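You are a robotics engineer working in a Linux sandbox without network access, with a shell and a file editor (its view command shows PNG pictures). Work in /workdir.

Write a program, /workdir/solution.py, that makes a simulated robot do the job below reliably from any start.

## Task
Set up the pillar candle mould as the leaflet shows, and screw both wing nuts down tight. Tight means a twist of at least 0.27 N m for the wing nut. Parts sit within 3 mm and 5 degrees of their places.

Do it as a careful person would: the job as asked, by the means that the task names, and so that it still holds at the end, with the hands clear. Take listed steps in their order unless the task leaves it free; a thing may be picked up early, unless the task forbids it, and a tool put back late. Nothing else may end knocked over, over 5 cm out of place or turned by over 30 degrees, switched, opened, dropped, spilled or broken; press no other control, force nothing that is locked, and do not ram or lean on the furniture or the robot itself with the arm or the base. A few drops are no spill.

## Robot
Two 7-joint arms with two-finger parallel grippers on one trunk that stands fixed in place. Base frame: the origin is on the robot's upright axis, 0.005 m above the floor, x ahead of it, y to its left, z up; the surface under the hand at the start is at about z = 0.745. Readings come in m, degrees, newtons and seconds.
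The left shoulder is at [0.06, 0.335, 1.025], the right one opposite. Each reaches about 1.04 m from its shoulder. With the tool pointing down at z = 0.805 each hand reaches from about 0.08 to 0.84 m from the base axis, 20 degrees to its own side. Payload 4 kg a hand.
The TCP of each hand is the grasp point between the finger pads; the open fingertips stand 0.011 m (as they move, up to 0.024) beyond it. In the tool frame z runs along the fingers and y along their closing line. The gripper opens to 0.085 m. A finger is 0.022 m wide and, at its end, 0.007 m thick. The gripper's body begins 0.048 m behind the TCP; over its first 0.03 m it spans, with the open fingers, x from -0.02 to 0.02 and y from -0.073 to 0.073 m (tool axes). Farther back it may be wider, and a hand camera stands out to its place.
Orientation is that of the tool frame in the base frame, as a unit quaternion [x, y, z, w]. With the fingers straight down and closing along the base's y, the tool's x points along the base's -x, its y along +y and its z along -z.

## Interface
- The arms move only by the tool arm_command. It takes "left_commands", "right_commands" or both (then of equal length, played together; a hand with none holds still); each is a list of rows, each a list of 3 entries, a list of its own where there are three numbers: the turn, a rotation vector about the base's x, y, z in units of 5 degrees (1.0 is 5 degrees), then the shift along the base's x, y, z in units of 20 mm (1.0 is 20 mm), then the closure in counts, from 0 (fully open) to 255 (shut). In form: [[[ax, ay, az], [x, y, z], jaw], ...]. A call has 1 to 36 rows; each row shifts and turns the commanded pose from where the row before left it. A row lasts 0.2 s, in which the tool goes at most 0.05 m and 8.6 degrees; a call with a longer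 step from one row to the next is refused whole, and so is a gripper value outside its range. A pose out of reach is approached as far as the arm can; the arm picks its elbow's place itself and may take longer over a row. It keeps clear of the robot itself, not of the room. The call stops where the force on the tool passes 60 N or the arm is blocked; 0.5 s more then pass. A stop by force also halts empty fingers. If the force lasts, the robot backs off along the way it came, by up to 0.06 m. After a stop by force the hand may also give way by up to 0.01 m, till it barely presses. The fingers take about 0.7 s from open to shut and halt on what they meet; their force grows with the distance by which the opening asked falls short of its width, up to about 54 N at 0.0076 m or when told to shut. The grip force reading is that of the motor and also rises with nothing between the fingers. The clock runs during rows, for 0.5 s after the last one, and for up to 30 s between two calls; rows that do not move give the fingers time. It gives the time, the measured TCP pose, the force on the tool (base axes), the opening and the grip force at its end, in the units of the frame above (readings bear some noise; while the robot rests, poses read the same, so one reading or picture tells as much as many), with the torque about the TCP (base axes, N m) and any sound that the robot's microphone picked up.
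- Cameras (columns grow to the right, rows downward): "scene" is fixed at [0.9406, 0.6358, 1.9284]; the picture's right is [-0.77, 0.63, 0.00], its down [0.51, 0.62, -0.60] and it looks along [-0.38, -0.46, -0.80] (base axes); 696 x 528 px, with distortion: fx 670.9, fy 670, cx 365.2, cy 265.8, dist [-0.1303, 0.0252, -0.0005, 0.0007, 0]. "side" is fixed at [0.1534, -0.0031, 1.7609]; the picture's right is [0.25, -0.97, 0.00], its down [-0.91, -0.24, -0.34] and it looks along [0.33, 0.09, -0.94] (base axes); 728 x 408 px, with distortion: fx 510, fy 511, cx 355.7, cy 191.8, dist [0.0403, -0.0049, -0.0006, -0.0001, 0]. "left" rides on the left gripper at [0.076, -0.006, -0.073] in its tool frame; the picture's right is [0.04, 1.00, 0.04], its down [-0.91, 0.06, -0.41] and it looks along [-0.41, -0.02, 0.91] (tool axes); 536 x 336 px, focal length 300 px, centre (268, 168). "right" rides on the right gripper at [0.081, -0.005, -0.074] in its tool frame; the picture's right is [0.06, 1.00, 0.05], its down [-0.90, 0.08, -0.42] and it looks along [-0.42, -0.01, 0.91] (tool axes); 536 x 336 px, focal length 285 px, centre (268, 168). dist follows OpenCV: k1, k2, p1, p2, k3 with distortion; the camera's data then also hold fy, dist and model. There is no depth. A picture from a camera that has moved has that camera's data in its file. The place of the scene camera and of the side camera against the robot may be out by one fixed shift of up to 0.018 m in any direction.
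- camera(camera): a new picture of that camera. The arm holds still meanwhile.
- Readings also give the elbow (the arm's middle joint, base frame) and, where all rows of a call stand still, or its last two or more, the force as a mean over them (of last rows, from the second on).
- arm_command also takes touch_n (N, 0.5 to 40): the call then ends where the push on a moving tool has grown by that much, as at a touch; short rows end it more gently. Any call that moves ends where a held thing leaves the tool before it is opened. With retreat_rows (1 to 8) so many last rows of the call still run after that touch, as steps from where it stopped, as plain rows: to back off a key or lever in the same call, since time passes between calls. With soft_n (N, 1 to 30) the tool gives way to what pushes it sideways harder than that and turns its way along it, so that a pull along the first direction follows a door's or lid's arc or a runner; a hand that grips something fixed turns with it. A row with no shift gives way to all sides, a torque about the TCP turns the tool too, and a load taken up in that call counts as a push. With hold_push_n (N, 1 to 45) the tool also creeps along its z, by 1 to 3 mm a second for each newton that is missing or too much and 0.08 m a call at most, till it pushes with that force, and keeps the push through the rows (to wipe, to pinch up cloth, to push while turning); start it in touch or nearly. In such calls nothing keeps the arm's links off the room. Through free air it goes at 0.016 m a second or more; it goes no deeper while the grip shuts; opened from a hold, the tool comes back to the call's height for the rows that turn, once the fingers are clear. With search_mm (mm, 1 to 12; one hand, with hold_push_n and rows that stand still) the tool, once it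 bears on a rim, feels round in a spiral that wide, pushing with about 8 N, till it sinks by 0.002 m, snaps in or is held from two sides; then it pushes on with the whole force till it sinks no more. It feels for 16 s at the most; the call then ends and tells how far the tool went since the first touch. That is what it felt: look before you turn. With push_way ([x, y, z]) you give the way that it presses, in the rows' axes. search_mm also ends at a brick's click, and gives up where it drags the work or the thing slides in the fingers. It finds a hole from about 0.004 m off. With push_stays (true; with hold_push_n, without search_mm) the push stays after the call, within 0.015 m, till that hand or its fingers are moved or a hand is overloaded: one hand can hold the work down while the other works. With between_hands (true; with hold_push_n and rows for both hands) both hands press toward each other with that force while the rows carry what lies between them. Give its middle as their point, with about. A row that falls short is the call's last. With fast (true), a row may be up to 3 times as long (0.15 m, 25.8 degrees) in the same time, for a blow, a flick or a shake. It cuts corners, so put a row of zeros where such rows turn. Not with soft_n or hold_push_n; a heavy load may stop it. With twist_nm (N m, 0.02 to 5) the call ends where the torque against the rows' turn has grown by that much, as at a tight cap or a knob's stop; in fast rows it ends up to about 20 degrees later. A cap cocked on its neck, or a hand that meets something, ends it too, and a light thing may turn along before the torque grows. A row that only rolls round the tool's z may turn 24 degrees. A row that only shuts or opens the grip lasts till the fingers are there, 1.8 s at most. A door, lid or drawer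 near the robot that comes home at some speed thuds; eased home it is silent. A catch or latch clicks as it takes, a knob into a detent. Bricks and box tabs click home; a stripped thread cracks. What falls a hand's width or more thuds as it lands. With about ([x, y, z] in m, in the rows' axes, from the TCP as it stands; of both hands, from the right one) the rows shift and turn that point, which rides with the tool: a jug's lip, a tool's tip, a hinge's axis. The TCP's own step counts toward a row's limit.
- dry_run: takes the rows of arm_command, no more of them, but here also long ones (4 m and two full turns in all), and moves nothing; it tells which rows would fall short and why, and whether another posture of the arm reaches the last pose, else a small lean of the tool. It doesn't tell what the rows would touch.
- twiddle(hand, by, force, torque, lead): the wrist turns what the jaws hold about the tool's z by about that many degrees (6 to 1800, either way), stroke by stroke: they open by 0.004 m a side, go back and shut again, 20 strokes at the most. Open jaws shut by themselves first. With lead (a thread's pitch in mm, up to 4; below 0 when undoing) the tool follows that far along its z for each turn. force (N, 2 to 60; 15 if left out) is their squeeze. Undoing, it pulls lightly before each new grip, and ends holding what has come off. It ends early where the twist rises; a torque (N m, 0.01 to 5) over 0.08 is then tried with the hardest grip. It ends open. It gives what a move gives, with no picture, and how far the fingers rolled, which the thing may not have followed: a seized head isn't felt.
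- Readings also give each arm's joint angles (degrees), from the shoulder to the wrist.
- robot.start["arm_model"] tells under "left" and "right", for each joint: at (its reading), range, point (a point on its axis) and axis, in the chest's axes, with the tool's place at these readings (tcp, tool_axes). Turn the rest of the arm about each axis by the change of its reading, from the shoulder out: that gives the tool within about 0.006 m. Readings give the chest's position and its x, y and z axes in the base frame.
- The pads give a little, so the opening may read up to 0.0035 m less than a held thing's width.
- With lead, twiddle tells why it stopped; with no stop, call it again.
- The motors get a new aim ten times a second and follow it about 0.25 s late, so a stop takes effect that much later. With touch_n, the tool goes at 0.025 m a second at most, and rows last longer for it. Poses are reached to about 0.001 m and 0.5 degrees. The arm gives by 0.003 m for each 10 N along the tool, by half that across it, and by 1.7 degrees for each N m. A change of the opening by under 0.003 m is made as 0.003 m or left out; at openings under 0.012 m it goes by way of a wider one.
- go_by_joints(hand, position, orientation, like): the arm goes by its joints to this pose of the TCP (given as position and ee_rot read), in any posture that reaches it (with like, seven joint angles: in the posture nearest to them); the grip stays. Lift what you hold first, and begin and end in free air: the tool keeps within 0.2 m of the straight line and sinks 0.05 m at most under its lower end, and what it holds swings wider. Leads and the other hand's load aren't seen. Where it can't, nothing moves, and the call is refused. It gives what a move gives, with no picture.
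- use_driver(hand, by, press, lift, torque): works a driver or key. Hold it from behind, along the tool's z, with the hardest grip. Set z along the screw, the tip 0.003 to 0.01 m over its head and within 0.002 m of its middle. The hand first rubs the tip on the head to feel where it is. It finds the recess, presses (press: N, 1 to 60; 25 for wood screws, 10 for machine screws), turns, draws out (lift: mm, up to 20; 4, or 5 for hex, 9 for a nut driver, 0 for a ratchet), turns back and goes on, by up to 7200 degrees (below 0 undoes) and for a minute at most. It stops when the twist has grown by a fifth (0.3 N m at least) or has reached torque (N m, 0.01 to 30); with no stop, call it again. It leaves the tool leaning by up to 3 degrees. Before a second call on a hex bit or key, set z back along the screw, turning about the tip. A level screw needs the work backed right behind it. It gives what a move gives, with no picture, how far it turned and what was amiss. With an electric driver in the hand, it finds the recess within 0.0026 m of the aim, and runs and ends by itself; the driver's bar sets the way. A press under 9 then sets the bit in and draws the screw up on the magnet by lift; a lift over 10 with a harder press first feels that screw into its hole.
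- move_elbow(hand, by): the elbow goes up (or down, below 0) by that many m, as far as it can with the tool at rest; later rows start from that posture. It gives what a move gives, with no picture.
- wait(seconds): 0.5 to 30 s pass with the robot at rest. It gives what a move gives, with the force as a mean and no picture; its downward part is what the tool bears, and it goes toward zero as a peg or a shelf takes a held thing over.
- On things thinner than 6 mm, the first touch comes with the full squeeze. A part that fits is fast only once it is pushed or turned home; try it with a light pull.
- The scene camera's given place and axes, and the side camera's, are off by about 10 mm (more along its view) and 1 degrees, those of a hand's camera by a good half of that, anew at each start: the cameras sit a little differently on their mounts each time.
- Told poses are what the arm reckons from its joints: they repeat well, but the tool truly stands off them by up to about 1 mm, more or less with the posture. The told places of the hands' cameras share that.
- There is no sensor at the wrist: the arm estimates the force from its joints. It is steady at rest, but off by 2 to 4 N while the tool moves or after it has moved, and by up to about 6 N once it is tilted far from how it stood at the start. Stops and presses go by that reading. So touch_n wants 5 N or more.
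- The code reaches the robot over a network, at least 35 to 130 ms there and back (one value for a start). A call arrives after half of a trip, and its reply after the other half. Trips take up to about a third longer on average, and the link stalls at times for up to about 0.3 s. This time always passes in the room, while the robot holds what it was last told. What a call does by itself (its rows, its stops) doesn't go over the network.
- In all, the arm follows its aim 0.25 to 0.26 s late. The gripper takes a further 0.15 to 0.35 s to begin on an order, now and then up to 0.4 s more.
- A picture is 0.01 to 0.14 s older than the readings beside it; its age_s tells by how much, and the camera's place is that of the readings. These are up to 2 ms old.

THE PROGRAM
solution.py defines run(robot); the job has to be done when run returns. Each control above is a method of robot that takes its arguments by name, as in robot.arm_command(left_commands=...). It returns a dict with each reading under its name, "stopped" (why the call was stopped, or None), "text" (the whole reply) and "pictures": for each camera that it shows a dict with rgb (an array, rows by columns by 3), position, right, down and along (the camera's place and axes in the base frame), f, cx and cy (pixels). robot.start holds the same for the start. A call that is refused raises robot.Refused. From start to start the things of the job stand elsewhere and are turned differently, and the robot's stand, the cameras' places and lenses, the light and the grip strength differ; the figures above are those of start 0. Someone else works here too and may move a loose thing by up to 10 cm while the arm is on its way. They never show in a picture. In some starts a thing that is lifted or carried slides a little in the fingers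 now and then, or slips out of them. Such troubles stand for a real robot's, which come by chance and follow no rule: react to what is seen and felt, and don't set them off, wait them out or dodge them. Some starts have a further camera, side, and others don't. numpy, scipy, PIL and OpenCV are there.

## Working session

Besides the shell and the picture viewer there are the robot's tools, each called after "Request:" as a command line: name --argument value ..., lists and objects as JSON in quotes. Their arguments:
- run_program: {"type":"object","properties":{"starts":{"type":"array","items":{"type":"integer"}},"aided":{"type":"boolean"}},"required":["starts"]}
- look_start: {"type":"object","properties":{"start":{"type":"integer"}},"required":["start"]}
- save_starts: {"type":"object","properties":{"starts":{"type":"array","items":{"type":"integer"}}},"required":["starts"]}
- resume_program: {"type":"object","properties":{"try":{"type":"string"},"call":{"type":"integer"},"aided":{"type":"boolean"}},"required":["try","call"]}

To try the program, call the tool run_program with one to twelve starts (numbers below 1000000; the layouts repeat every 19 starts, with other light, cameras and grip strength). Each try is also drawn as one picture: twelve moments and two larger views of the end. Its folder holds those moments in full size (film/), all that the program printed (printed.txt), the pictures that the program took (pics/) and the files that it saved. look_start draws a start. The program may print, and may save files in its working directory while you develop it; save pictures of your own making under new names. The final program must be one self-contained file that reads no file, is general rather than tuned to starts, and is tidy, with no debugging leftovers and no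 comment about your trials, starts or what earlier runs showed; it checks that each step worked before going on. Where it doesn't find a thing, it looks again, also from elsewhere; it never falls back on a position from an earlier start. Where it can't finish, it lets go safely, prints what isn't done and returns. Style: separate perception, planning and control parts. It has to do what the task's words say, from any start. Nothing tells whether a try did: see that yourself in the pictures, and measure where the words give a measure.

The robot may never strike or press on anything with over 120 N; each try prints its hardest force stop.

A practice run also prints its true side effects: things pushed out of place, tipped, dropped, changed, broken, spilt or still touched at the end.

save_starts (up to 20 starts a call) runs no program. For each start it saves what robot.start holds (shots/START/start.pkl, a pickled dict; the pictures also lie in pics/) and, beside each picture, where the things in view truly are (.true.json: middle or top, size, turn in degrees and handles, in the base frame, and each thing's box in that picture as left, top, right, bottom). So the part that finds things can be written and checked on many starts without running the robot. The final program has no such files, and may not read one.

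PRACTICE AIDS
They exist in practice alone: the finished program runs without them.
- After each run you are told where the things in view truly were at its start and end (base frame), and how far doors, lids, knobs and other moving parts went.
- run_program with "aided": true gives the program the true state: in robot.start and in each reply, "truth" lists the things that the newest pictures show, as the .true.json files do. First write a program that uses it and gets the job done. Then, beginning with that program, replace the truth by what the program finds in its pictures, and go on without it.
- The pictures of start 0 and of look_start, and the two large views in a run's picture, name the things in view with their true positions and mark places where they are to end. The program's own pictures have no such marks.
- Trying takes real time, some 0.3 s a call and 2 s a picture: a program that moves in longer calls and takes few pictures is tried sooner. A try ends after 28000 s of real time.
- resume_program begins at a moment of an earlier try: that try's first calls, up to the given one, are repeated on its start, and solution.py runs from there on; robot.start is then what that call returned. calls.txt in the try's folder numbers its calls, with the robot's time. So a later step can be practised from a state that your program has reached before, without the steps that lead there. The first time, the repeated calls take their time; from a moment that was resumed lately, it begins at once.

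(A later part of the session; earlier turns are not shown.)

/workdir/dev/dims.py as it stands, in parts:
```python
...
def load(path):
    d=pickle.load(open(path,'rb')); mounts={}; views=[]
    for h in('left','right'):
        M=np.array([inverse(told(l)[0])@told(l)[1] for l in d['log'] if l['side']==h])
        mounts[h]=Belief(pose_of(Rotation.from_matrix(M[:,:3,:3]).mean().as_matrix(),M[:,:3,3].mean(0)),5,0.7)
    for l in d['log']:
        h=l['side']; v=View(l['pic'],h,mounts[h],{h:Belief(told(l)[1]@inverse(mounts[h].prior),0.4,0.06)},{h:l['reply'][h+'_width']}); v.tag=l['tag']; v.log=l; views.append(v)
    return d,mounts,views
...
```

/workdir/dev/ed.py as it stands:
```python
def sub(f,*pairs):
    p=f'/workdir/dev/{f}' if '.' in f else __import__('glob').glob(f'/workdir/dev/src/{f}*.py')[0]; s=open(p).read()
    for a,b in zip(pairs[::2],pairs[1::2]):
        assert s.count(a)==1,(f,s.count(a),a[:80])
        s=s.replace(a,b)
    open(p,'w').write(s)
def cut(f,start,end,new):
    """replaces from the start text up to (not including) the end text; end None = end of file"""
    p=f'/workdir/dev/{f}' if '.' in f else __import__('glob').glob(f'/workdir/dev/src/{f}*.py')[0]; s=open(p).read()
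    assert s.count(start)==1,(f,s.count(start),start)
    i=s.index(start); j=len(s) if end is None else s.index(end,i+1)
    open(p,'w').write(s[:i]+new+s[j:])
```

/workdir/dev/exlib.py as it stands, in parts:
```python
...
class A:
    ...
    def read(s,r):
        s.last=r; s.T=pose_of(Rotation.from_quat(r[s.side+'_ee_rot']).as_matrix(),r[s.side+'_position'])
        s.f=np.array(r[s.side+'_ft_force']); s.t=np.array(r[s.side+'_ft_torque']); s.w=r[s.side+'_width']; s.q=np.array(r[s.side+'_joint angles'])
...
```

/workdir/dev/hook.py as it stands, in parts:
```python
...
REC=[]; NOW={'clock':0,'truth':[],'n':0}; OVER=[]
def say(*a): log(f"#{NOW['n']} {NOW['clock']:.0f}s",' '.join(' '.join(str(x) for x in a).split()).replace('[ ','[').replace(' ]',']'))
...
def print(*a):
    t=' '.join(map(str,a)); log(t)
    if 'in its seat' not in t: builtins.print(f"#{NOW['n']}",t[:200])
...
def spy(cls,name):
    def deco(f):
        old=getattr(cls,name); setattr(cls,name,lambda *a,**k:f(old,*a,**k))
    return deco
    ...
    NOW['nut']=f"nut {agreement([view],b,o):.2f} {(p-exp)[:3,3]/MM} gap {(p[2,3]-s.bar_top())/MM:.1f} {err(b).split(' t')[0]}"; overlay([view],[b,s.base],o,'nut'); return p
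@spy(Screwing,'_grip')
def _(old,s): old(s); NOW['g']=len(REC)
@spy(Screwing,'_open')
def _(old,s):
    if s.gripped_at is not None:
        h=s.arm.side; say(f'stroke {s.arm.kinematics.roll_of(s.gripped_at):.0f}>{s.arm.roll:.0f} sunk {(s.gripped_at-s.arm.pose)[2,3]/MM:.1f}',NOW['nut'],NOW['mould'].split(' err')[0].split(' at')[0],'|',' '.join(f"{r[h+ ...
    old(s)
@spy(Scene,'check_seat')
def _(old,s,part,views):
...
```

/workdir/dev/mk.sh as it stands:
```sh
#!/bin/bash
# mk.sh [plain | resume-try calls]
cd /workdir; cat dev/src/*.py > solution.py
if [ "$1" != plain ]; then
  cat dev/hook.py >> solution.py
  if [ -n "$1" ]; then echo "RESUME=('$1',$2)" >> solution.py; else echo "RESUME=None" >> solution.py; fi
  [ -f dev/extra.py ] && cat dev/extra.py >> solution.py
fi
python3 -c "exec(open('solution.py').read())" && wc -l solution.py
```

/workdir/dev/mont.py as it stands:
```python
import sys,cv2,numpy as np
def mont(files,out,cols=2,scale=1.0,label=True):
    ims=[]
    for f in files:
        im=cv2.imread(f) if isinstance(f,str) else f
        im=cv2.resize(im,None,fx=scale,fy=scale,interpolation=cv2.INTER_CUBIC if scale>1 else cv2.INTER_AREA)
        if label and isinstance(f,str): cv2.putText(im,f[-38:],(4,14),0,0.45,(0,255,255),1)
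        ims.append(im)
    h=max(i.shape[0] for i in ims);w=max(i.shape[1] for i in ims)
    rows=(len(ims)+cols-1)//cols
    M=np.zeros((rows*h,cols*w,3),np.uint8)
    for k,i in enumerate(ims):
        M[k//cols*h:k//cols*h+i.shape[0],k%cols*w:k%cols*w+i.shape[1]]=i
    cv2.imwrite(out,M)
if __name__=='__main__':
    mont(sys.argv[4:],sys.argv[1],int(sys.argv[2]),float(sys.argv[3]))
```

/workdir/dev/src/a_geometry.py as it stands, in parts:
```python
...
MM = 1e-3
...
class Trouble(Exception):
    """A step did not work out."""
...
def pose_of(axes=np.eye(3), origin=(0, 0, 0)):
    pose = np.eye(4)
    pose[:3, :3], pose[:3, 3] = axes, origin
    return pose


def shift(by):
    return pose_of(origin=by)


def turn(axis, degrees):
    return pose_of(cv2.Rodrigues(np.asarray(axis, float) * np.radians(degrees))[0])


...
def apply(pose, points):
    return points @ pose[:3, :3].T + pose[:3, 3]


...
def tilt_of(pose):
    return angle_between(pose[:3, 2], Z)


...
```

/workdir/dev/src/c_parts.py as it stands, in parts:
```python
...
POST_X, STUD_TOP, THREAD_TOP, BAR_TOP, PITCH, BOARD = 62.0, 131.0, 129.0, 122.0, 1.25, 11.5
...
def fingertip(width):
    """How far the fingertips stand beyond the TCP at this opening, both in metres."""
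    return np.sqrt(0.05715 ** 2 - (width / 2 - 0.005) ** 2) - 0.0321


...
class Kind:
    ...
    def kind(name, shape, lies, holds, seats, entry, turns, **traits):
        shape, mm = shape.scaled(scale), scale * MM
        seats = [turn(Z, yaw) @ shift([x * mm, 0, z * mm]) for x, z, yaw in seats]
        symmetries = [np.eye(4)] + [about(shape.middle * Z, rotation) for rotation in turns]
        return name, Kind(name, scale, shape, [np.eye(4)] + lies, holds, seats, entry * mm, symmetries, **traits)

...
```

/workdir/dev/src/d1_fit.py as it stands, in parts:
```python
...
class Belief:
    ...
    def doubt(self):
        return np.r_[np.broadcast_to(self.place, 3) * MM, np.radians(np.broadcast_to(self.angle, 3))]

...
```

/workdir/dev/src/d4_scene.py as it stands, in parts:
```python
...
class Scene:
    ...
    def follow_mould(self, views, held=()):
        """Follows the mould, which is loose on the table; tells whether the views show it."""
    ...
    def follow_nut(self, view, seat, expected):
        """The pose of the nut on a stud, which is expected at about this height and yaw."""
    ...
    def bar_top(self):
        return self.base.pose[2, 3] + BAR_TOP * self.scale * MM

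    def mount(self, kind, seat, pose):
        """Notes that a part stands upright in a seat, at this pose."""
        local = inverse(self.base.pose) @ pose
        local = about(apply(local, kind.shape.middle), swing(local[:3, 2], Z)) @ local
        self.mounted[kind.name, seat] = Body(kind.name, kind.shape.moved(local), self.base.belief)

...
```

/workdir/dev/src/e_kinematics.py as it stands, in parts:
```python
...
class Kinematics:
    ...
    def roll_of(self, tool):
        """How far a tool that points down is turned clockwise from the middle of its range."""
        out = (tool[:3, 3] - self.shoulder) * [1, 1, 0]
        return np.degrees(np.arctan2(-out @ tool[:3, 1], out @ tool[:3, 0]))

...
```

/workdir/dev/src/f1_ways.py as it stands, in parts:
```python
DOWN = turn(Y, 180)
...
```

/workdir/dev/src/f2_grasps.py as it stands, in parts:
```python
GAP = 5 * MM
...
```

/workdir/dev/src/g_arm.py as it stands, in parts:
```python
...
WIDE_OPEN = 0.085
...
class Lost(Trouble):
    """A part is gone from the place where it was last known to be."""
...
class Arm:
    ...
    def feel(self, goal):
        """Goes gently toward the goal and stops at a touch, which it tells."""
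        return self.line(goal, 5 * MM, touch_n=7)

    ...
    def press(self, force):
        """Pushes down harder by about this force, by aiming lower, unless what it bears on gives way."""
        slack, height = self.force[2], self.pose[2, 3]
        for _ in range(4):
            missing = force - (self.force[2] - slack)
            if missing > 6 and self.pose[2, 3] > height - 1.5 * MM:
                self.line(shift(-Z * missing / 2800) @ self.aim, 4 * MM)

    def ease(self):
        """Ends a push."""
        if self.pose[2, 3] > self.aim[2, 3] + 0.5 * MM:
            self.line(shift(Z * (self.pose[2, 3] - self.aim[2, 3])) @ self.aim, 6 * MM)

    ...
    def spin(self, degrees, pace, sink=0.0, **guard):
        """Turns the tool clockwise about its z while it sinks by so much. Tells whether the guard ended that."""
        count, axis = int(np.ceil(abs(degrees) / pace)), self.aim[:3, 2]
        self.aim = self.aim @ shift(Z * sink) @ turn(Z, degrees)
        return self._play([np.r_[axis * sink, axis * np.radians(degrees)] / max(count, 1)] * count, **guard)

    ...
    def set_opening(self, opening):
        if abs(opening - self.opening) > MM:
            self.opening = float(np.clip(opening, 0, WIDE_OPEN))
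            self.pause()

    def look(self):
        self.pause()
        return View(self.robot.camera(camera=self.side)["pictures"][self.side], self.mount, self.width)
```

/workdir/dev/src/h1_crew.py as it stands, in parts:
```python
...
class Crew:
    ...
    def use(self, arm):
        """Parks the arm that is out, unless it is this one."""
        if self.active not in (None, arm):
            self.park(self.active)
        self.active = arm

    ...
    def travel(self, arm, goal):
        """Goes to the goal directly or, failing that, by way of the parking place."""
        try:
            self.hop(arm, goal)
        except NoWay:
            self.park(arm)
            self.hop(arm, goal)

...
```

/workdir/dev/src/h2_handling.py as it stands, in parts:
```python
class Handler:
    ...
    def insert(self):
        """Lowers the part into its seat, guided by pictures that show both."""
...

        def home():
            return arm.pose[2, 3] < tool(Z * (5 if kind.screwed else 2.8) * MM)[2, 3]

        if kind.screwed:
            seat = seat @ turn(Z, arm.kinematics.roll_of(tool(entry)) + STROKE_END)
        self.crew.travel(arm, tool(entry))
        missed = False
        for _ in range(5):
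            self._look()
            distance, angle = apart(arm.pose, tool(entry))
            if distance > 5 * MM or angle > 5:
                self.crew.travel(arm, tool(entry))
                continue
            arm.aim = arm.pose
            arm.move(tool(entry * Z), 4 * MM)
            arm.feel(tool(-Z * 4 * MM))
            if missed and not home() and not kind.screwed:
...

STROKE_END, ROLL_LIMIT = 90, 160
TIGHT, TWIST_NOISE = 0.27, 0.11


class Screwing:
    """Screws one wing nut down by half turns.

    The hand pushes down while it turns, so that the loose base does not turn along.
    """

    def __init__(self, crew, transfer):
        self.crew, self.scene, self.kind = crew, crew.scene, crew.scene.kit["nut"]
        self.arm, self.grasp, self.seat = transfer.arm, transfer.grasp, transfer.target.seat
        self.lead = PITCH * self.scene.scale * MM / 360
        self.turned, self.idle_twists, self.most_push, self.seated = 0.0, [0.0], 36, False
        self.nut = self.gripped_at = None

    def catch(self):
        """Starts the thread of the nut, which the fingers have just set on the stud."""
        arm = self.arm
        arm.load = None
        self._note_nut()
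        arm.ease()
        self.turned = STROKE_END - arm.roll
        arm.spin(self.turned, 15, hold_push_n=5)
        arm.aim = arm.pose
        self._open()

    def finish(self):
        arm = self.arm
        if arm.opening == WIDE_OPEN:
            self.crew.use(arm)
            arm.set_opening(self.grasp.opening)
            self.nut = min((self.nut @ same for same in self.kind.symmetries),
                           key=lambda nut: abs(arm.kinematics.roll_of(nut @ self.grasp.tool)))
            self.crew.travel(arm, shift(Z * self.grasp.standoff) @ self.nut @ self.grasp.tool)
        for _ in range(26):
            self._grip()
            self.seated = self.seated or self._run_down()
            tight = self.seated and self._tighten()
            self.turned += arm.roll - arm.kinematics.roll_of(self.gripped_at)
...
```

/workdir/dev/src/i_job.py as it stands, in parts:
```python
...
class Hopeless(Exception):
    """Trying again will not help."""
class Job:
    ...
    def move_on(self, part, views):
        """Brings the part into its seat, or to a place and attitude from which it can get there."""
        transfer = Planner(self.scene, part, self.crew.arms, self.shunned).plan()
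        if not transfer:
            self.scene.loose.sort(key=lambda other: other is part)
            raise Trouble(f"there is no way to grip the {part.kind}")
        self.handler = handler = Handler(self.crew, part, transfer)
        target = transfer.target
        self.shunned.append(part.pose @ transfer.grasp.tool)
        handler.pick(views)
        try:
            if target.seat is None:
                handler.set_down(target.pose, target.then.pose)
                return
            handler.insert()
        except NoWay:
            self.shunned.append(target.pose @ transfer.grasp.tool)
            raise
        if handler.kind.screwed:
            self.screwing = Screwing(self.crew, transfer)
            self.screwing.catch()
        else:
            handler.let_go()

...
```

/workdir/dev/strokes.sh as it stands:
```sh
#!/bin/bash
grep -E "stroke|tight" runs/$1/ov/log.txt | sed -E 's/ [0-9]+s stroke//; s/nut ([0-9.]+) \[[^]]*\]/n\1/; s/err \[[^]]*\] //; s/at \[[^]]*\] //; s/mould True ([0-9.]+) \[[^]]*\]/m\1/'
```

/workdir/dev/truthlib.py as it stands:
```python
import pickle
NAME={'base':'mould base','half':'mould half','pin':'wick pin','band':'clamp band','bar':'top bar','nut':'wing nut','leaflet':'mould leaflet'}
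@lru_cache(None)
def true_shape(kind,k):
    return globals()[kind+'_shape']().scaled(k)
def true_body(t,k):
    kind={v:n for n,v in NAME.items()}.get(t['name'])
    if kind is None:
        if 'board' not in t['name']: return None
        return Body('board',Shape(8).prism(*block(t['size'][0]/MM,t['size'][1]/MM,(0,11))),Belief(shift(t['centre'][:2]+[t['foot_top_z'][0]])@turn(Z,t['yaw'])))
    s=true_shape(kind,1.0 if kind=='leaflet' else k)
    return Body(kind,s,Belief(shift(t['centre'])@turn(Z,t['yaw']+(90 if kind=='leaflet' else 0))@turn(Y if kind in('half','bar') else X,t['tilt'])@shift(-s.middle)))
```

```bash
cd /workdir && dev/strokes.sh 023_start24 | sed -n '15,22p;50,60p' | cut -c1-200; echo; dev/strokes.sh 023_start23 | sed -n '7,20p' | cut -c1-200; echo;  dev/strokes.sh 023_start36 | tail -9 | cut -c1-220; ls runs/023_start36/pics | wc -l
```

```text
#415 -95>-80 sunk 2.2 n0.74 gap -0.2 m0.87 0.0 | 8/-.14 13/-.24 10/.23 11/.16 8/.16 9/.03
#429 -93>-69 sunk 2.5 n0.78 gap 0.0 m0.86 -0.1 | 4/-.06 10/-.11 7/.18 8/.11 10/.07 9/.14 9/.04 6/-.05
#443 -92>-64 sunk 1.3 n0.79 gap -0.0 m0.86 0.0 | 3/.02 4/.27 4/.14 6/.04 7/.13 5/-.02 2/.00 2/-.35
#458 -90>-62 sunk 1.8 n0.79 gap -0.0 m0.85 -0.0 | 6/-.18 -1/-.40S 5/-.42 4/-.02 4/-.03 3/.05 4/-.24 4/-.21 4/-.51
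#474 -96>-67 sunk 1.5 n0.79 gap 0.0 m0.84 0.0 | 4/-.28 0/-.59S 6/-.54 6/.28 5/.36 3/.28 4/.05 5/.03 2/.01 2/-.12
#489 -91>-66 sunk 1.7 n0.81 gap -0.1 m0.82 0.0 | 4/-.23 -1/-.52S 5/-.17 4/.05 4/-.05 4/-.06 3/-.15 3/-.13 2/-.20
#505 -95>-66 sunk 1.1 n0.79 gap -0.0 m0.85 -0.0 | 4/-.07 -2/-.66S 4/-.45 4/.24 5/.41 5/.20 4/.18 5/.01 2/.05 4/-.26
#520 -90>-70 sunk 2.2 n0.79 gap -0.1 m0.83 0.0 | 4/.06 0/-.47S 3/-.24 6/-.25 9/.16 8/.17 7/-.03 5/-.05 6/-.14
#984 -90>57 sunk 4.7 n0.84 gap 7.9 m0.68 0.7 | 6/-.32 9/-.31 -1/-.18S 15/-.20 23/-.27 24/-.20
#1000 -123>-99 sunk 0.6 n0.80 gap 4.9 m0.66 -1.0 | 14/-.32 22/-.32 23/-.30 24/-.08 23/-.07 23/-.30 23/-.28 22/-.19 23/-.27
#1009 -99>81 sunk 0.6 n0.80 gap 4.9 m0.70 -0.2 | 8/-.22 10/-.23 10/-.27
#1019 -99>81 sunk 0.8 n0.82 gap 5.0 m0.71 0.2 | 7/-.23 11/-.21 10/-.10
#1029 -99>80 sunk 0.6 n0.80 gap 4.1 m0.69 -0.3 | 6/-.27 10/-.26 9/-.26
#1039 -100>80 sunk 0.7 n0.77 gap 3.8 m0.71 0.2 | 5/-.19 9/-.18 11/.00
#1049 -99>80 sunk 0.6 n0.79 gap 2.9 m0.69 -0.2 | 4/-.20 8/-.20 11/-.10
#1059 -99>81 sunk 0.8 n0.80 gap 2.5 m0.71 0.2 | 7/-.10 10/-.12 12/-.16
#1070 -99>81 sunk 2.0 n0.80 gap 1.8 m0.71 -0.1 | 13/-.24 20/-.23 24/-.21 22/-.09
#1085 -99>-43 sunk 2.7 n0.78 gap 1.3 m0.71 0.1 | 12/-.28 21/-.25 25/-.24 2/-.24S 15/-.20 22/-.21 25/-.21 24/-.16
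#1100 -42>-18 sunk 0.5 n0.71 gap 0.9 m0.66 -0.4 | 11/-.22 16/-.21 20/-.22 20/-.22 21/-.23 21/-.08 19/-.03 19/-.06 20/-.27

#408 -91>89 sunk 0.8 n0.81 gap 5.0 m0.75 -0.4 | 7/.12 8/.09
#417 -91>89 sunk 0.7 n0.82 gap 4.8 m0.81 0.3 | 7/.07 6/.11
#427 -90>-90 sunk 4.2 n0.83 gap 4.4 m0.81 0.1 | 19/-.01 26/.02 26/.07
#436 -90>90 sunk 2.0 n0.81 gap 3.3 m0.79 -0.4 | 13/.00 21/-.01 20/.14
#446 -91>90 sunk 1.6 n0.82 gap 2.2 m0.68 -0.4 | 14/.07 22/.08 20/.15
#456 -90>90 sunk 2.2 n0.82 gap 1.7 m0.68 0.0 | 14/.03 22/.01 20/.09
#466 -91>89 sunk 1.4 n0.82 gap 0.9 m0.65 -0.1 | 16/.08 22/.07 19/.08
#479 -91>42 sunk 2.6 n0.82 gap 0.8 m0.73 0.3 | 16/.03 22/.03 26/.03 -3/.16S 13/.17 20/.17
#494 -138>-114 sunk 0.4 n0.79 gap 0.4 m0.81 0.3 | 9/.06 15/.06 17/.00 18/-.04 17/.16 18/.19 18/.12 16/.12
#509 -114>12 sunk 2.6 n0.78 gap 0.7 m0.79 -0.2 | 13/.08 19/.08 -2/-.15S 11/.00 17/.05 18/.24 17/.48 16/.56 14/.40
#521 4>19 sunk 2.2 n0.81 gap 0.4 m0.78 0.2 | 10/.01 12/.06 12/.46 12/.53 12/.34 12/.36
#533 6>21 sunk 2.3 n0.80 gap 0.3 m0.77 -0.0 | 10/.04 12/.05 12/.50 12/.48 11/.43 11/.36
#543 7>19 sunk 0.4 n0.82 gap 0.5 m0.76 -0.0 | 5/.04 3/.65 4/.64 4/.52
A wing nut is tight.

#540 -90>90 sunk 0.6 n0.80 gap 3.5 m0.74 0.2 | 6/.03 10/.04 10/.09
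#560 -90>-44 sunk 0.2 n0.81 gap 2.8 m0.73 0.1 | 6/-.18 10/-.16 -1/.00S 15/.04 24/.04 28/.05 32/.05 32/.06 32/.02 31/.14 30/.05 32/.08 32/.03
#570 -44>90 sunk 0.4 n0.76 gap 3.3 m0.53 -0.4 | 16/.01 24/.02 30/.01 28/.07
#582 -90>90 sunk 0.6 n0.80 gap 1.9 m0.81 0.1 | 16/.05 25/.07 29/.07 33/.06 31/.19
#602 -90>31 sunk 2.6 n0.79 gap 0.8 m0.80 -0.2 | 15/.05 23/.05 28/.05 32/.03 3/-.17S 18/-.17 25/-.21 30/-.20 35/-.12 34/.25 30/.12 29/.15 33/-.27
#615 -149>-142 sunk 2.4 n0.75 gap -0.5 m0.60 -0.6 | 7/.27 24/-.31 23/.21 26/.48 28/.17 26/-.31
#626 -142>-131 sunk 0.8 n0.77 gap 1.0 m0.61 -0.3 | 3/.46 18/-.70 14/.24 16/.64 15/1.01
A wing nut is tight.
The mould is set up and both wing nuts are tight.
182
```

```bash
cd /workdir && for f in dev/ex2.py dev/ex3.py dev/ex4.py; do echo "# $f"; cut -c1-170 $f; done | head -45; ls runs/023_start36/pics | sed -n '1,6p;100,104p'; sed -n '1,3p;300,303p' runs/023_start36/calls.txt | cut -c1-150; stat -c '%y %n' runs/023_start*/tape.pkl | cut -c12-20,36-
```

```text
# dev/ex2.py
def run(robot):
    L,R=A(robot,'left'),A(robot,'right'); k=0.9765; m=k*MM; zb=0.762
    def upright(c,yaw,tilt,alpha,lean,spot):
        P=shift(c)@turn(Z,yaw)@turn(X,tilt)@shift(-Z*11*m); u=heading(yaw-90); a=np.radians(alpha)
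        z=-Z*np.cos(a)-u*np.sin(a); x=u*np.cos(a)-Z*np.sin(a)
        G=pose_of(np.c_[x,np.cross(z,x),z],apply(P,Z*16*m))@shift([-0.004,0,-tipof(38)+0.003])
        R.over(G,0.95); R.grip(48); R.go(shift(Z*0.012)@G); R.tell('wing nut','pre')
        R.go(shift(-Z*0.006)@G,step=0.002,touch_n=6); print('touch at',(R.T[:3,3]-G[:3,3])/MM); R.still(); R.say('rest')
        R.by(Z*0.0018); R.say('up'); R.grip(30); R.tell('wing nut','held'); H=inverse(R.T)@P
        R.by(Z*0.03,step=0.01); R.tell('wing nut','lifted')
        a=np.radians(lean); u=heading(35); z=-Z*np.cos(a)+u*np.sin(a); x=u*np.cos(a)+Z*np.sin(a)
        D=pose_of(np.c_[x,np.cross(z,x),z]); D=shift(np.array(spot)-(D@H)[:3,3])@D; print('residual',tilt_of(D@H),R.cost([D])[1].min())
        R.over(D,0.93); R.go(shift(Z*0.015)@D); R.say('above'); R.go(shift(-Z*0.003)@D,step=0.002,touch_n=6); print('touch at',(R.T[:3,3]-D[:3,3])/MM); R.tell('wing nut',
        robot.camera(camera='scene')
        R.grip(50); R.still(); R.tell('wing nut','free'); R.go(R.C@shift(-Z*0.03),step=0.01); R.up(0.9); R.tell('wing nut','away')
    upright([0.441,-0.384,0.768],-98,114,22,70,[0.45,-0.3,zb])
# dev/ex3.py
def run(robot):
    L,R=A(robot,'left'),A(robot,'right'); k=0.9765; m=k*MM; zb=0.762
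    B=shift([0.5173,-0.042,0.7505])@turn(Z,-172)
    P=shift([0.451,-0.3,zb])@turn(Z,125); G=shift(Z*(6*m+tipof(38)))@turn(Z,90)@DOWN
    p,_=R.best([(P@turn(Z,a)@G,)*2 for a in (0,180)])
    R.over(p,0.98); R.grip(50); R.go(shift(Z*0.03)@p); R.go(p,step=0.01); R.grip(30); R.by(Z*0.03); R.tell('wing nut','lifted')
    ds=[B@shift([62*m,0,131*m])@turn(Z,a)@G for a in range(0,360,15)]
    q=R.k.solve(ds)[0]; d=ds[np.nanargmin(abs(q[:,6]+100))]
    R.over(d,0.98); R.go(shift(Z*0.008)@d); R.tell('wing nut','hover'); R.say('hover'); print(R.q)
    R.go(shift(-Z*0.008)@d,step=0.002,touch_n=6); print('touch at',(R.T[:3,3]-d[:3,3])/MM); R.tell('wing nut','touch')
    for i in range(4):
        R.send([[[0,0,-3],[0,0,0],R.jaw]]*3,hold_push_n=5); R.say('turn',1); print(R.q); R.tell('wing nut','turn')
    R.grip(48); R.tell('wing nut','free')
# dev/ex4.py
def run(robot):
    R=A(robot,'right')
    def tell():
        T=R.shoot(); print('   ',[(t['name'],t['centre'],t['yaw'],t['tilt']) for t in T if t['name'] in('mould base','wing nut') and t['centre'][1]>-0.2])
    R.grip(46); R.send([[[0,0,4.5],[0,0,0],R.jaw]]*8); R.C=about(R.C[:3,3],turn(Z,180))@R.C
    R.grip(0); R.say('shut'); R.by(-Z*0.025,step=0.003); R.say('push'); tell()
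    for i in range(14):
        r=R.send([[[0,0,-0.6],[0,0,0],R.jaw]]*2); R.say('step',bool(r['stopped'] or r.get('heard')))
        ts=[R.t[2]]
        for j in range(3): R.still(1); ts.append(R.t[2])
        r=robot.wait(seconds=0.5); R.read(r); ts.append(R.t[2]); print('    ',np.array(ts)); tell()
    print(r['text'][:1500])
000_left.json
000_left.png
000_right.json
000_right.png
000_scene.json
000_scene.png
259_right.png
262_right.json
262_right.png
265_right.json
265_right.png
1 0.1 s camera
2 0.2 s camera
3 8.4 s go_by_joints
300 500.6 s arm_command
301 500.8 s camera
302 501.8 s arm_command
303 503.7 s arm_command
21:06:22. runs/023_start21/tape.pkl
21:04:03. runs/023_start23/tape.pkl
21:37:06. runs/023_start24/tape.pkl
21:06:05. runs/023_start26/tape.pkl
21:01:28. runs/023_start36/tape.pkl
20:58:58. runs/023_start37/tape.pkl
```

```bash
cd /workdir/dev && python3 - <<'E'
from ed import *
cut('h2','STROKE_END, ROLL_LIMIT =',None,'''STROKE_END, ROLL_LIMIT = 90, 160
TIGHT, TWIST_NOISE = 0.27, 0.11
FIRM_PUSH = 36


class Screwing:
    """Screws one wing nut down by half turns.

    The pads grip the wings' flat sides and the fingertips push on the hub, so that the loose base stays put.
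    """

    def __init__(self, crew, arm, seat):
        self.crew, self.scene, self.kind, self.arm, self.seat = crew, crew.scene, crew.scene.kit["nut"], arm, seat
        mm = self.scene.scale * MM
        self.hold, self.opening = shift(Z * (13 * mm + fingertip(3 * mm))) @ DOWN, 39 * mm + 2 * GAP
        self.lead, self.thread_left = PITCH * mm / 360, (THREAD_TOP - BAR_TOP) * mm
        self.nut, self.idle_twists, self.seated = arm.pose @ arm.load.pose, [], False

    def catch(self):
        """Starts the thread of the nut, which the fingers have just set on the stud."""
        arm = self.arm
        held, arm.load = arm.load.pose, None
        self._note_nut(self.nut)
        arm.ease()
        arm.spin(STROKE_END - arm.roll, 15, hold_push_n=5)
        arm.aim = arm.pose
        self.idle_twists.append(arm.torque[2])
        self._note_nut(arm.pose @ held)
        arm.set_opening(self.opening)

    def finish(self):
        arm = self.arm
        if arm.opening == WIDE_OPEN:
            self.crew.use(arm)
            arm.set_opening(self.opening)
            self.crew.travel(arm, shift(Z * 0.025) @ self._wound_back() @ self.hold)
        for _ in range(26):
            self._grip()
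            start = arm.roll
            self.seated = self.seated or self._run_down()
            tight = self.seated and self._tighten()
            self.thread_left -= (arm.roll - start) * self.lead
            self._note_nut(shift(-Z * (arm.roll - start) * self.lead) @ self.nut @ turn(Z, start - arm.roll))
            arm.ease()
            arm.set_opening(self.opening)
            if tight:
                return
        raise Trouble("the wing nut does not get tight")

    def _note_nut(self, pose):
        self.nut = pose
        self.scene.mount(self.kind, self.seat, pose)

    def _wound_back(self):
        """Of the nut's two like poses the one that leaves the hand the longer stroke."""
        return min((self.nut @ same for same in self.kind.symmetries),
                   key=lambda nut: (self.arm.kinematics.roll_of(nut @ self.hold) + ROLL_LIMIT - 15) % 360)

    def _grip(self):
        """Turns the open fingers back, centres them on the nut by a picture and shuts them on its wings."""
        arm, scene, nut = self.arm, self.scene, self._wound_back()
        arm.spin(arm.kinematics.roll_of(nut @ self.hold) - arm.roll, 22.5)
        view = arm.look()
        scene.follow_mould([view])
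        self.nut = scene.follow_nut(view, self.seat, nut)
        for lift in (0, 2, 4):
            arm.aim = arm.pose
            arm.feel(shift(Z * lift * MM) @ self.nut @ self.hold)
            arm.set_opening(0)
            if MM < arm.width < 7 * MM:
                return
            arm.set_opening(self.opening)
        del scene.mounted["nut", self.seat]
        raise Lost("the wing nut is not on its stud", self.nut[:3, 3])

    def _run_down(self):
        """Turns the nut on by one stroke, slowly once it nears the bar; tells whether it met a twist."""
        arm = self.arm
        near = min(self.nut[2, 3] - self.scene.bar_top(), self.thread_left) < 2 * MM
        arm.press(FIRM_PUSH if near else 12)
        degrees = min(180, STROKE_END - arm.roll)
        if arm.spin(degrees, 8 if near else 20, degrees * self.lead, twist_nm=0.3):
            return True
        self.idle_twists.append(arm.torque[2])
        return False

    def _tighten(self):
        """Turns on in small steps; tells whether the twist came to be over the one asked for beyond doubt."""
        arm, twists = self.arm, []
        arm.press(FIRM_PUSH)
        while self.seated and arm.roll < ROLL_LIMIT:
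            arm.spin(4, 2)
            twists.append(arm.torque[2] - np.median(self.idle_twists))
            if any(np.mean(twists[-count:]) > TIGHT + 3 * TWIST_NOISE / np.sqrt(count)
                   for count in range(3, len(twists) + 1)):
                return True
            self.seated = len(twists) < 6 or np.mean(twists[-4:]) > 0.15
            if self.seated and len(twists) == 9:
                arm.press(12)
        return False


''')
sub('g_a','height - 1.5 * MM','height - 5 * MM','''        for _ in range(4):
            missing''','''        for _ in range(5):
            missing''')
sub('i_j','Screwing(self.crew, transfer)','Screwing(self.crew, transfer.arm, target.seat)')
cut('hook.py',"@spy(Screwing,'_grip')","@spy(Scene,'check_seat')",'''@spy(Screwing,'_grip')
def _(old,s): n=len(REC); old(s); NOW['g']=len(REC),s.arm.pose,len(REC)-n,s.arm.width
@spy(Screwing,'_note_nut')
def _(old,s,pose):
    if 'g' in NOW:
        n,at,c,w=NOW.pop('g'); h=s.arm.side; say(f'stroke {s.arm.kinematics.roll_of(at):.0f}>{s.arm.roll:.0f}','RETRY'*(c>5),f'w{w/MM:.1f}>{s.arm.width/MM:.1f} sunk {(at-s.arm.pose)[2,3]/MM:.1f}',NOW['nut'],NOW['mould'].split(' err')[0].split(' at')[0],'|',' '.join(f"{r[h+'_ft_force'][2]:.0f}/{r[h+'_ft_torque'][2]:.2f}"+'S'*bool(r['stopped']) for _,_,r in REC[n:] if not isinstance(r,str)).replace('0.','.'))
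    old(s,pose)
''')
E
cd ..; grep -n -B3 -m1 stroke runs/023_start24/ov/log.txt | cut -c1-120; cat > dev/extra.py <<'E'
@spy(Screwing,'finish')
def _(old,s):
    old(s); s._grip(); say(NOW['nut'],NOW['mould']); s.arm.press(36); out=[]
    for i in range(10): s.arm.spin(1.5,1); out.append((round(s.arm.roll,1),round(s.arm.torque[2],2),round(s.arm.width/MM,1)))
    say(np.array(out).tolist()); s.arm.ease(); s.arm.set_opening(s.opening); v=s.arm.look(); s.scene.follow_mould([v]); say(NOW['mould'])
    raise Hopeless('end of experiment')
E
dev/mk.sh 023_start24 256
```

```text
56-#257 451s load nut 0.78 [0.2 0. 0.] [-0.1 0. 0.1] err [-0.5 -0.2 -0.1] t0/0
57-#257 451s mould True 0.87 [0.3 0.1 0.3] 0.1 err [0. 0.2 -0.]
58-#259 454s feel True [0.4 0.1 5.1] f [0.9 0.3 -0.7]
59:#268 471s stroke -90>90 sunk 0.6 nut 0.79 [-0. 0.3 0.2] gap 6.9 err [-0.5 0.6 -0.2] mould True 0.86 [-0. -0.1 0.1] -0
2266 solution.py
```

Request:
resume_program --try "023_start24" --call 256 --aided true

```text
start 24: the program ran to its end; ended at 712 s after 163 calls; force stops 0; side effects: none; picture: runs/024_start24/film.png
truly, at the start (base frame, m): mould base middle [0.64, 0.13, 0.805], turned 149.0 degrees; wick pin middle [0.462, 0.272, 0.81], turned 93.0 degrees; mould half middle [0.57, 0.487, 0.802], turned -93.0 degrees; mould half middle [0.503, 0.374, 0.802], turned -168.0 degrees; clamp band middle [0.466, -0.118, 0.765], turned -22.0 degrees; top bar middle [0.68, -0.136, 0.768], turned -94.0 degrees; wing nut middle [0.637, -0.257, 0.761], turned -5.0 degrees; wing nut middle [0.576, -0.117, 0.761], turned -130.0 degrees; mould clamp board middle [0.601, -0.13, 0.753], turned -94.0 degrees; mould half board middle [0.54, 0.401, 0.749], turned -80.0 degrees
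truly, at the end (base frame, m): mould base middle [0.64, 0.13, 0.805], turned 148.0 degrees; wick pin middle [0.64, 0.13, 0.807], turned 92.0 degrees; mould half middle [0.629, 0.137, 0.802], turned 149.0 degrees; mould half middle [0.651, 0.124, 0.802], turned -32.0 degrees; clamp band middle [0.64, 0.131, 0.808], turned -32.0 degrees; top bar middle [0.641, 0.13, 0.854], turned -32.0 degrees; wing nut middle [0.637, -0.257, 0.761], turned -5.0 degrees; wing nut middle [0.591, 0.161, 0.869], turned -34.0 degrees
#414 Giving up: end of experiment.
#419 Not done: placing a nut, tightening a nut, tightening a nut.
```

```bash
cd /workdir; dev/strokes.sh 024_start24 | cut -c1-220; tail -6 runs/024_start24/ov/log.txt | head -3 | cut -c1-330; python3 dev/mont.py view/a.png 5 1 $(ls runs/024_start24/ov/*nut.jpg | sed -n '1p;2p;7p;12p;13p')
```

```text
#268 0>90 w3.3>3.3 sunk 0.3 n0.78 gap 7.2 m0.76 -0.3 | 6/-.30 6/-.32
#277 -90>90 w3.3>3.3 sunk 0.5 n0.83 gap 6.9 m0.85 0.1 | 7/-.26 8/-.19
#286 -90>90 w3.3>3.3 sunk 0.7 n0.82 gap 6.2 m0.84 0.1 | 7/-.21 5/-.15
#295 -90>90 w3.3>3.3 sunk 0.8 n0.85 gap 5.6 m0.86 0.1 | 6/-.16 6/-.26
#304 -90>90 w3.3>3.3 sunk 0.8 n0.82 gap 4.9 m0.86 -0.0 | 6/-.01 6/-.17
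#313 -90>89 w3.3>3.3 sunk 0.5 n0.83 gap 4.3 m0.88 0.0 | 7/-.14 7/-.09
#322 -91>89 w3.3>3.3 sunk 0.7 n0.86 gap 3.7 m0.84 -0.0 | 4/-.18 7/-.17
#331 -91>89 w3.3>3.3 sunk 0.3 n0.83 gap 3.2 m0.87 0.0 | 6/-.24 5/-.14
#340 -91>89 w3.3>3.3 sunk 0.7 n0.83 gap 2.5 m0.87 -0.0 | 7/-.13 4/-.14
#351 -90>89 w3.3>3.3 sunk 2.1 n0.83 gap 1.9 m0.85 0.0 | 20/-.06 28/-.08 31/-.07 28/-.11
#362 -90>90 w3.3>3.3 sunk 1.6 n0.83 gap 1.4 m0.88 -0.0 | 20/-.17 29/-.18 31/-.18 29/-.22
#373 -90>90 w3.3>3.3 sunk 1.9 n0.83 gap 0.8 m0.86 0.0 | 22/-.15 30/-.15 33/-.15 31/-.11
#390 -90>9 w3.3>4.5 sunk 2.9 n0.80 gap 0.2 m0.88 -0.0 | 21/-.11 29/-.12 33/-.12 3/-.35S 23/-.30 33/-.32 31/.26 31/.26 30/.41 28/.44
Not done: placing a nut, tightening a nut, tightening a nut.
#397 686s nut 0.72 [0.4 0.1 0.6] gap 0.4 err [-0.3 -0.2 0.] mould True 0.71 [-0.1 -0.3 0.1] -0.1 err [0.4 0.5 -0.1]
#410 699s [[7.8, 0.1, 3.6], [9.0, 0.33, 3.9], [9.9, 0.76, 3.9], [11.5, 0.5, 4.5], [13.0, 0.38, 4.5], [14.3, 0.82, 4.5], [16.2, 0.72, 4.5], [17.4, 0.85, 4.5], [18.7, 0.69, 4.8], [20.3, 0.49, 4.8]]
#414 703s mould True 0.67 [-0.2 0.2 -0.2] -0.2 err [0.4 0.2 -0.3]
```

View /workdir/view/a.png

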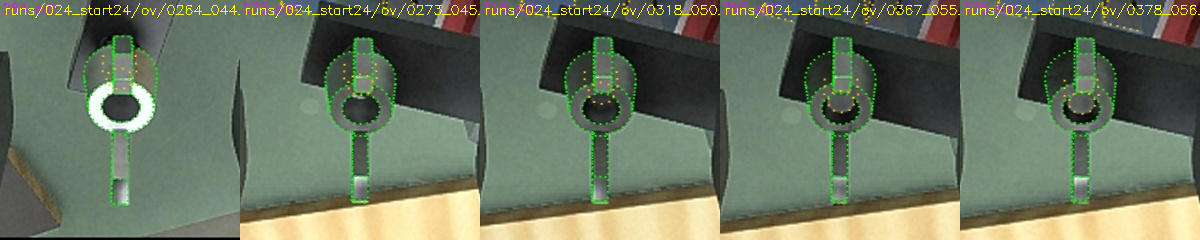

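```bash
cd /workdir && rm dev/extra.py; python3 - <<'E'
import sys,glob,cv2; sys.path.insert(0,'dev')
from mont import mont
a=sorted(glob.glob('runs/023_start37/ov/0157*'))[:2]+sorted(glob.glob('runs/023_start21/ov/0569*'))[:2]+sorted(glob.glob('runs/023_start21/ov/0323*'))[:3]+sorted(glob.glob('runs/023_start21/ov/0292*'))[:1]
mont(a,'view/a.png',4,1.2,False)
import pickle
ims=[]
for s,n in((37,157),(21,569)):
    r=pickle.load(open(f'runs/023_start{s}/tape.pkl','rb'))['rec'][n-1][2]; ims.append(list(r['pictures'].values())[0]['rgb'][...,::-1].copy())
mont(ims,'view/b.png',2,1.07)
A,B=cv2.imread('view/a.png'),cv2.imread('view/b.png'); import numpy as np
cv2.imwrite('view/a.png',np.vstack([A[:,:B.shape[1]],B]))
E
```

```text
(no output)
```

View /workdir/view/a.png

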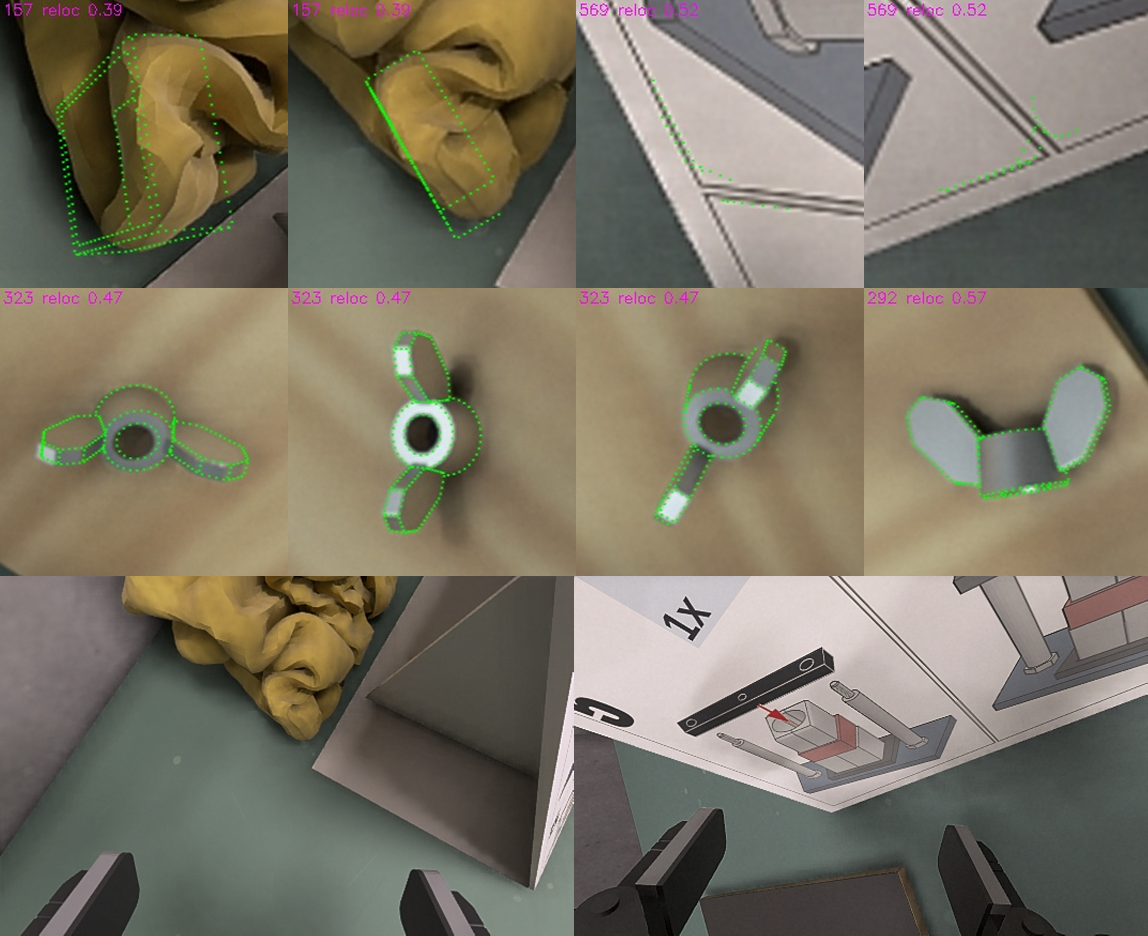

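```bash
cd /workdir && cat > dev/calls.py <<'E'
import pickle,numpy as np,sys
from scipy.spatial.transform import Rotation as R
np.set_printoptions(precision=0,suppress=True,linewidth=200)
d=pickle.load(open(f'/workdir/runs/{sys.argv[1]}/tape.pkl','rb'))
for i in range(int(sys.argv[2])-1,min(len(d['rec']),int(sys.argv[3]))):
    n,k,r=d['rec'][i]
    h=k.get('hand') or k.get('camera') or ('left' if 'left_commands' in k else 'right')
    if isinstance(r,str): t=f"REFUSED {np.array(k.get('position'))*1000} {np.array(k.get('like'))}"
    elif n=='camera': t='cam '+' '.join(f"{t['name']} {np.array(t['centre'])*1000} t{t['tilt']}" for t in r.get('truth',[]) if len(sys.argv)>4 and sys.argv[4] in t['name'])
    else: t=f"{r['clock']:.1f} {'J' if n[0]=='g' else len(k[h+'_commands'])}{'t'*('touch_n' in k)} {np.array(r[h+'_position'])*1000} F{np.array(r[h+'_ft_force'])} w{r[h+'_width']*1000:.1f} g{r[h+'_grip_force']:.0f} q{np.array(r[h+'_joint angles'])} {(r['stopped'] or '')[8:60]}"
    print(i+1,h[0],' '.join(t.split()).replace('[ ','[').replace('. ',' ').replace('.]',']'))
E
python3 dev/calls.py 023_start21 249 256; for s in 23 26; do grep -B3 -A4 "left the tool" runs/023_start$s/ov/log.txt | grep -v -e Setback -e confirm| cut -c1-130; done; grep -h -A1 "plan.*seat None" runs/023_start*/ov/log.txt >/dev/null; grep -h relocate runs/02[13]_start{20,23,24,26,36}/{ov/log,printed}.txt 2>/dev/null | awk '{a[$4]=a[$4]" "$5} END{for(k in a)print k,a[k]}' | sed 's/0\././g'
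```

```text
249 r 403.2 1 [445 -248 784] F[-1 0 -0] w47.9 g0 q[-1 46 -41 141 116 54 25]
250 r 404.8 1 [445 -248 784] F[0 1 1] w38.1 g93 q[-1 46 -41 141 116 54 25]
251 r 406.4 5 [445 -249 845] F[0 0 1] w38.1 g93 q[-4 32 -44 138 100 44 40]
252 r REFUSED [458 -203 844] [61 60 30 84 18 78 -135]
253 r 408.5 7 [445 -248 1039] F[1 1 -0] w37.5 g93 q[-36 -3 -60 118 26 41 123]
254 r 415.4 J [222 -329 1125] F[0 1 1] w37.5 g92 q[-0 -25 -0 110 -0 90 0]
255 r 421.6 J [394 -275 983] F[-1 -2 -0] w0.0 g68 q[53 10 18 118 34 61 -115] (right hand): the held thing left the tool; the comm
256 r 422.9 1 [394 -275 984] F[2 -0 1] w47.6 g0 q[53 10 18 118 34 60 -115]
#58 113s plan left w4.1 lean 0>0 seat 0 to [464.3 -14.7 765.7] t0 0s
#67 127s pick w4.0 [-0.1 0.2 0.2]
#69 131s !! stopped:stopped (left hand): the held thing left the tool; the commanded pose is now the measured one heard:thud
#78 141s stock ['pin [545. 363.7] t0']
#84 147s relocate pin 0.88 2 moved [0.3 0.3 -0.1] err [0.3 1.1 0.4] t0/0
#84 147s plan left w4.1 lean 0>0 seat 0 to [464.3 -14.7 765.7] t0 0s
--
#248 390s plan right w39.8 lean 31>57 seat None to [428.4 -198.2 772.8] t26 3s
#257 406s pick w40.0 [0.2 0.3 -0.9]
#258 407s !! stopped:stopped in row 4 (right hand): the held thing left the tool; the commanded pose is now the measured one
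#268 417s stock ['nut [360.5 -288.7] t98']
#274 424s relocate nut 0.67 2 moved [-1.3 0.4 1.4] err [-0.5 0.2 0.2] t93/93
#274 424s plan right rough w31.9 lean 0>0 seat None to [671.6 -353.1 765.9] t93 6s
nut  .82 .66 .82 .72 .59 .58 .67 .78 .76 .58 .62 .58 .70 .65 .74 .79 .73 .78 .83 .74 .63 .61 .74 .53 .63 .76 .68 .57 .55 .62 .79 .68
half  .68 .70 .78 .73 .69 .69 .75 .68 .76 .75 .80 .75 .74 .69 .78 .81 .72
pin  .81 .80 .88 .83 .86 .84 .86 .79
band  .71 .79 .79 .71 .74 .72
bar  .81 .88 .85 .86 .92 .90 .87
```

```bash
cd /workdir && cat > /tmp/a.py <<'E'
exec(open('/workdir/dev/load.py').read())
rows=[]
for run in ['021_start20','021_start23']+[f'023_start{s}' for s in(21,23,24,26,36)]:
    rec=pickle.load(open(f'/workdir/runs/{run}/tape.pkl','rb'))['rec']; T=[]; tz=bz=None
    def P(r,h): return pose_of(Rotation.from_quat(r[h+'_ee_rot']).as_matrix(),r[h+'_position'])
    for i,(n,k,r) in enumerate(rec):
        if n=='camera':
            T=r['truth']; last=i
            for t in T:
                if t['name']=='mould base': tz=t['foot_top_z'][0]
        elif 'touch_n' in k and r['stopped'] and i-last<4:
            h='left' if 'left_commands' in k else 'right'; p=P(r,h); w=r[h+'_width']
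            N=[t for t in T if t['name']=='wing nut' and np.linalg.norm(t['centre']-p[:3,3])<0.05]
            if not N or p[2,3]>0.82: continue
            g=tz+(0.0115 if N[0]['centre'][2]-tz>0.013 else 0)
            low=lambda p,w,x:(apply(p,np.array([[s*x,0,fingertip(w)] for s in(-1,1)]))[:,2].min()-g)/MM
            r2=rec[i+2][2]
            rows.append((180-tilt_of(p),run[-2:],i+1,f"touch: sharp {low(p,w,.011):.1f} chamf {low(p,w,.0083):.1f} F{r[h+'_ft_force'][2]:.0f} | shut: sharp {low(P(r2,h),r2[h+'_width'],.011):.1f} F{r2[h+'_ft_force'][2]:.0f} w",[round(x[2][h+'_width']/MM,1) for x in rec[i+2:i+7] if not isinstance(x[2],str)]))
for r in sorted(rows): print(f'{r[0]:.0f}',*r[1:])
E
python3 /tmp/a.py
```

```text
0 26 353 touch: sharp -0.1 chamf -0.1 F0 | shut: sharp -0.5 F1 w [15.6, 15.6, 15.6, 15.6, 15.6]
1 23 283 touch: sharp -0.6 chamf -0.6 F2 | shut: sharp -0.3 F-2 w [19.5, 19.5, 19.5, 19.5, 19.2]
2 23 301 touch: sharp -0.4 chamf -0.3 F-0 | shut: sharp -0.8 F1 w [16.3, 16.3, 16.3, 16.3, 16.3]
3 23 275 touch: sharp -0.6 chamf -0.5 F0 | shut: sharp -0.3 F-1 w [19.2, 0.0, 0.0, 85.1, 85.1]
24 20 522 touch: sharp -1.3 chamf -0.2 F1 | shut: sharp -0.7 F0 w [38.1, 38.1, 38.1, 38.1, 38.1]
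24 24 227 touch: sharp -1.2 chamf -0.1 F2 | shut: sharp -0.6 F0 w [36.3, 36.3, 36.3, 36.3, 36.3]
30 23 327 touch: sharp -0.5 chamf 0.8 F-2 | shut: sharp -0.6 F1 w [40.0, 40.0, 40.0, 40.0, 40.0]
30 26 608 touch: sharp 0.8 chamf 2.1 F0 | shut: sharp 0.8 F-1 w [37.1, 37.1, 37.1, 37.1, 37.1]
30 23 309 touch: sharp -0.5 chamf 0.9 F-0 | shut: sharp -0.4 F-2 w [40.0, 40.0, 40.0, 40.0, 40.0]
31 23 563 touch: sharp -0.3 chamf 1.1 F-0 | shut: sharp 0.1 F-1 w [40.0, 40.0, 40.0, 40.0, 40.0]
31 26 378 touch: sharp 0.7 chamf 2.1 F0 | shut: sharp 0.7 F-0 w [37.1, 37.1, 37.1, 37.1, 37.1]
31 21 248 touch: sharp -1.0 chamf 0.4 F-0 | shut: sharp -0.9 F1 w [38.1, 38.1, 37.5, 37.5]
32 23 255 touch: sharp -0.2 chamf 1.2 F1 | shut: sharp 0.0 F1 w [40.0, 28.0, 49.6, 49.6, 49.6]
32 23 255 touch: sharp -0.0 chamf 1.4 F-0 | shut: sharp 0.7 F-0 w [40.0, 27.5, 0.0, 85.1, 85.1]
38 20 311 touch: sharp -0.6 chamf 1.1 F0 | shut: sharp 1.1 F-2 w [38.1, 38.1, 38.1, 38.1, 38.1]
```

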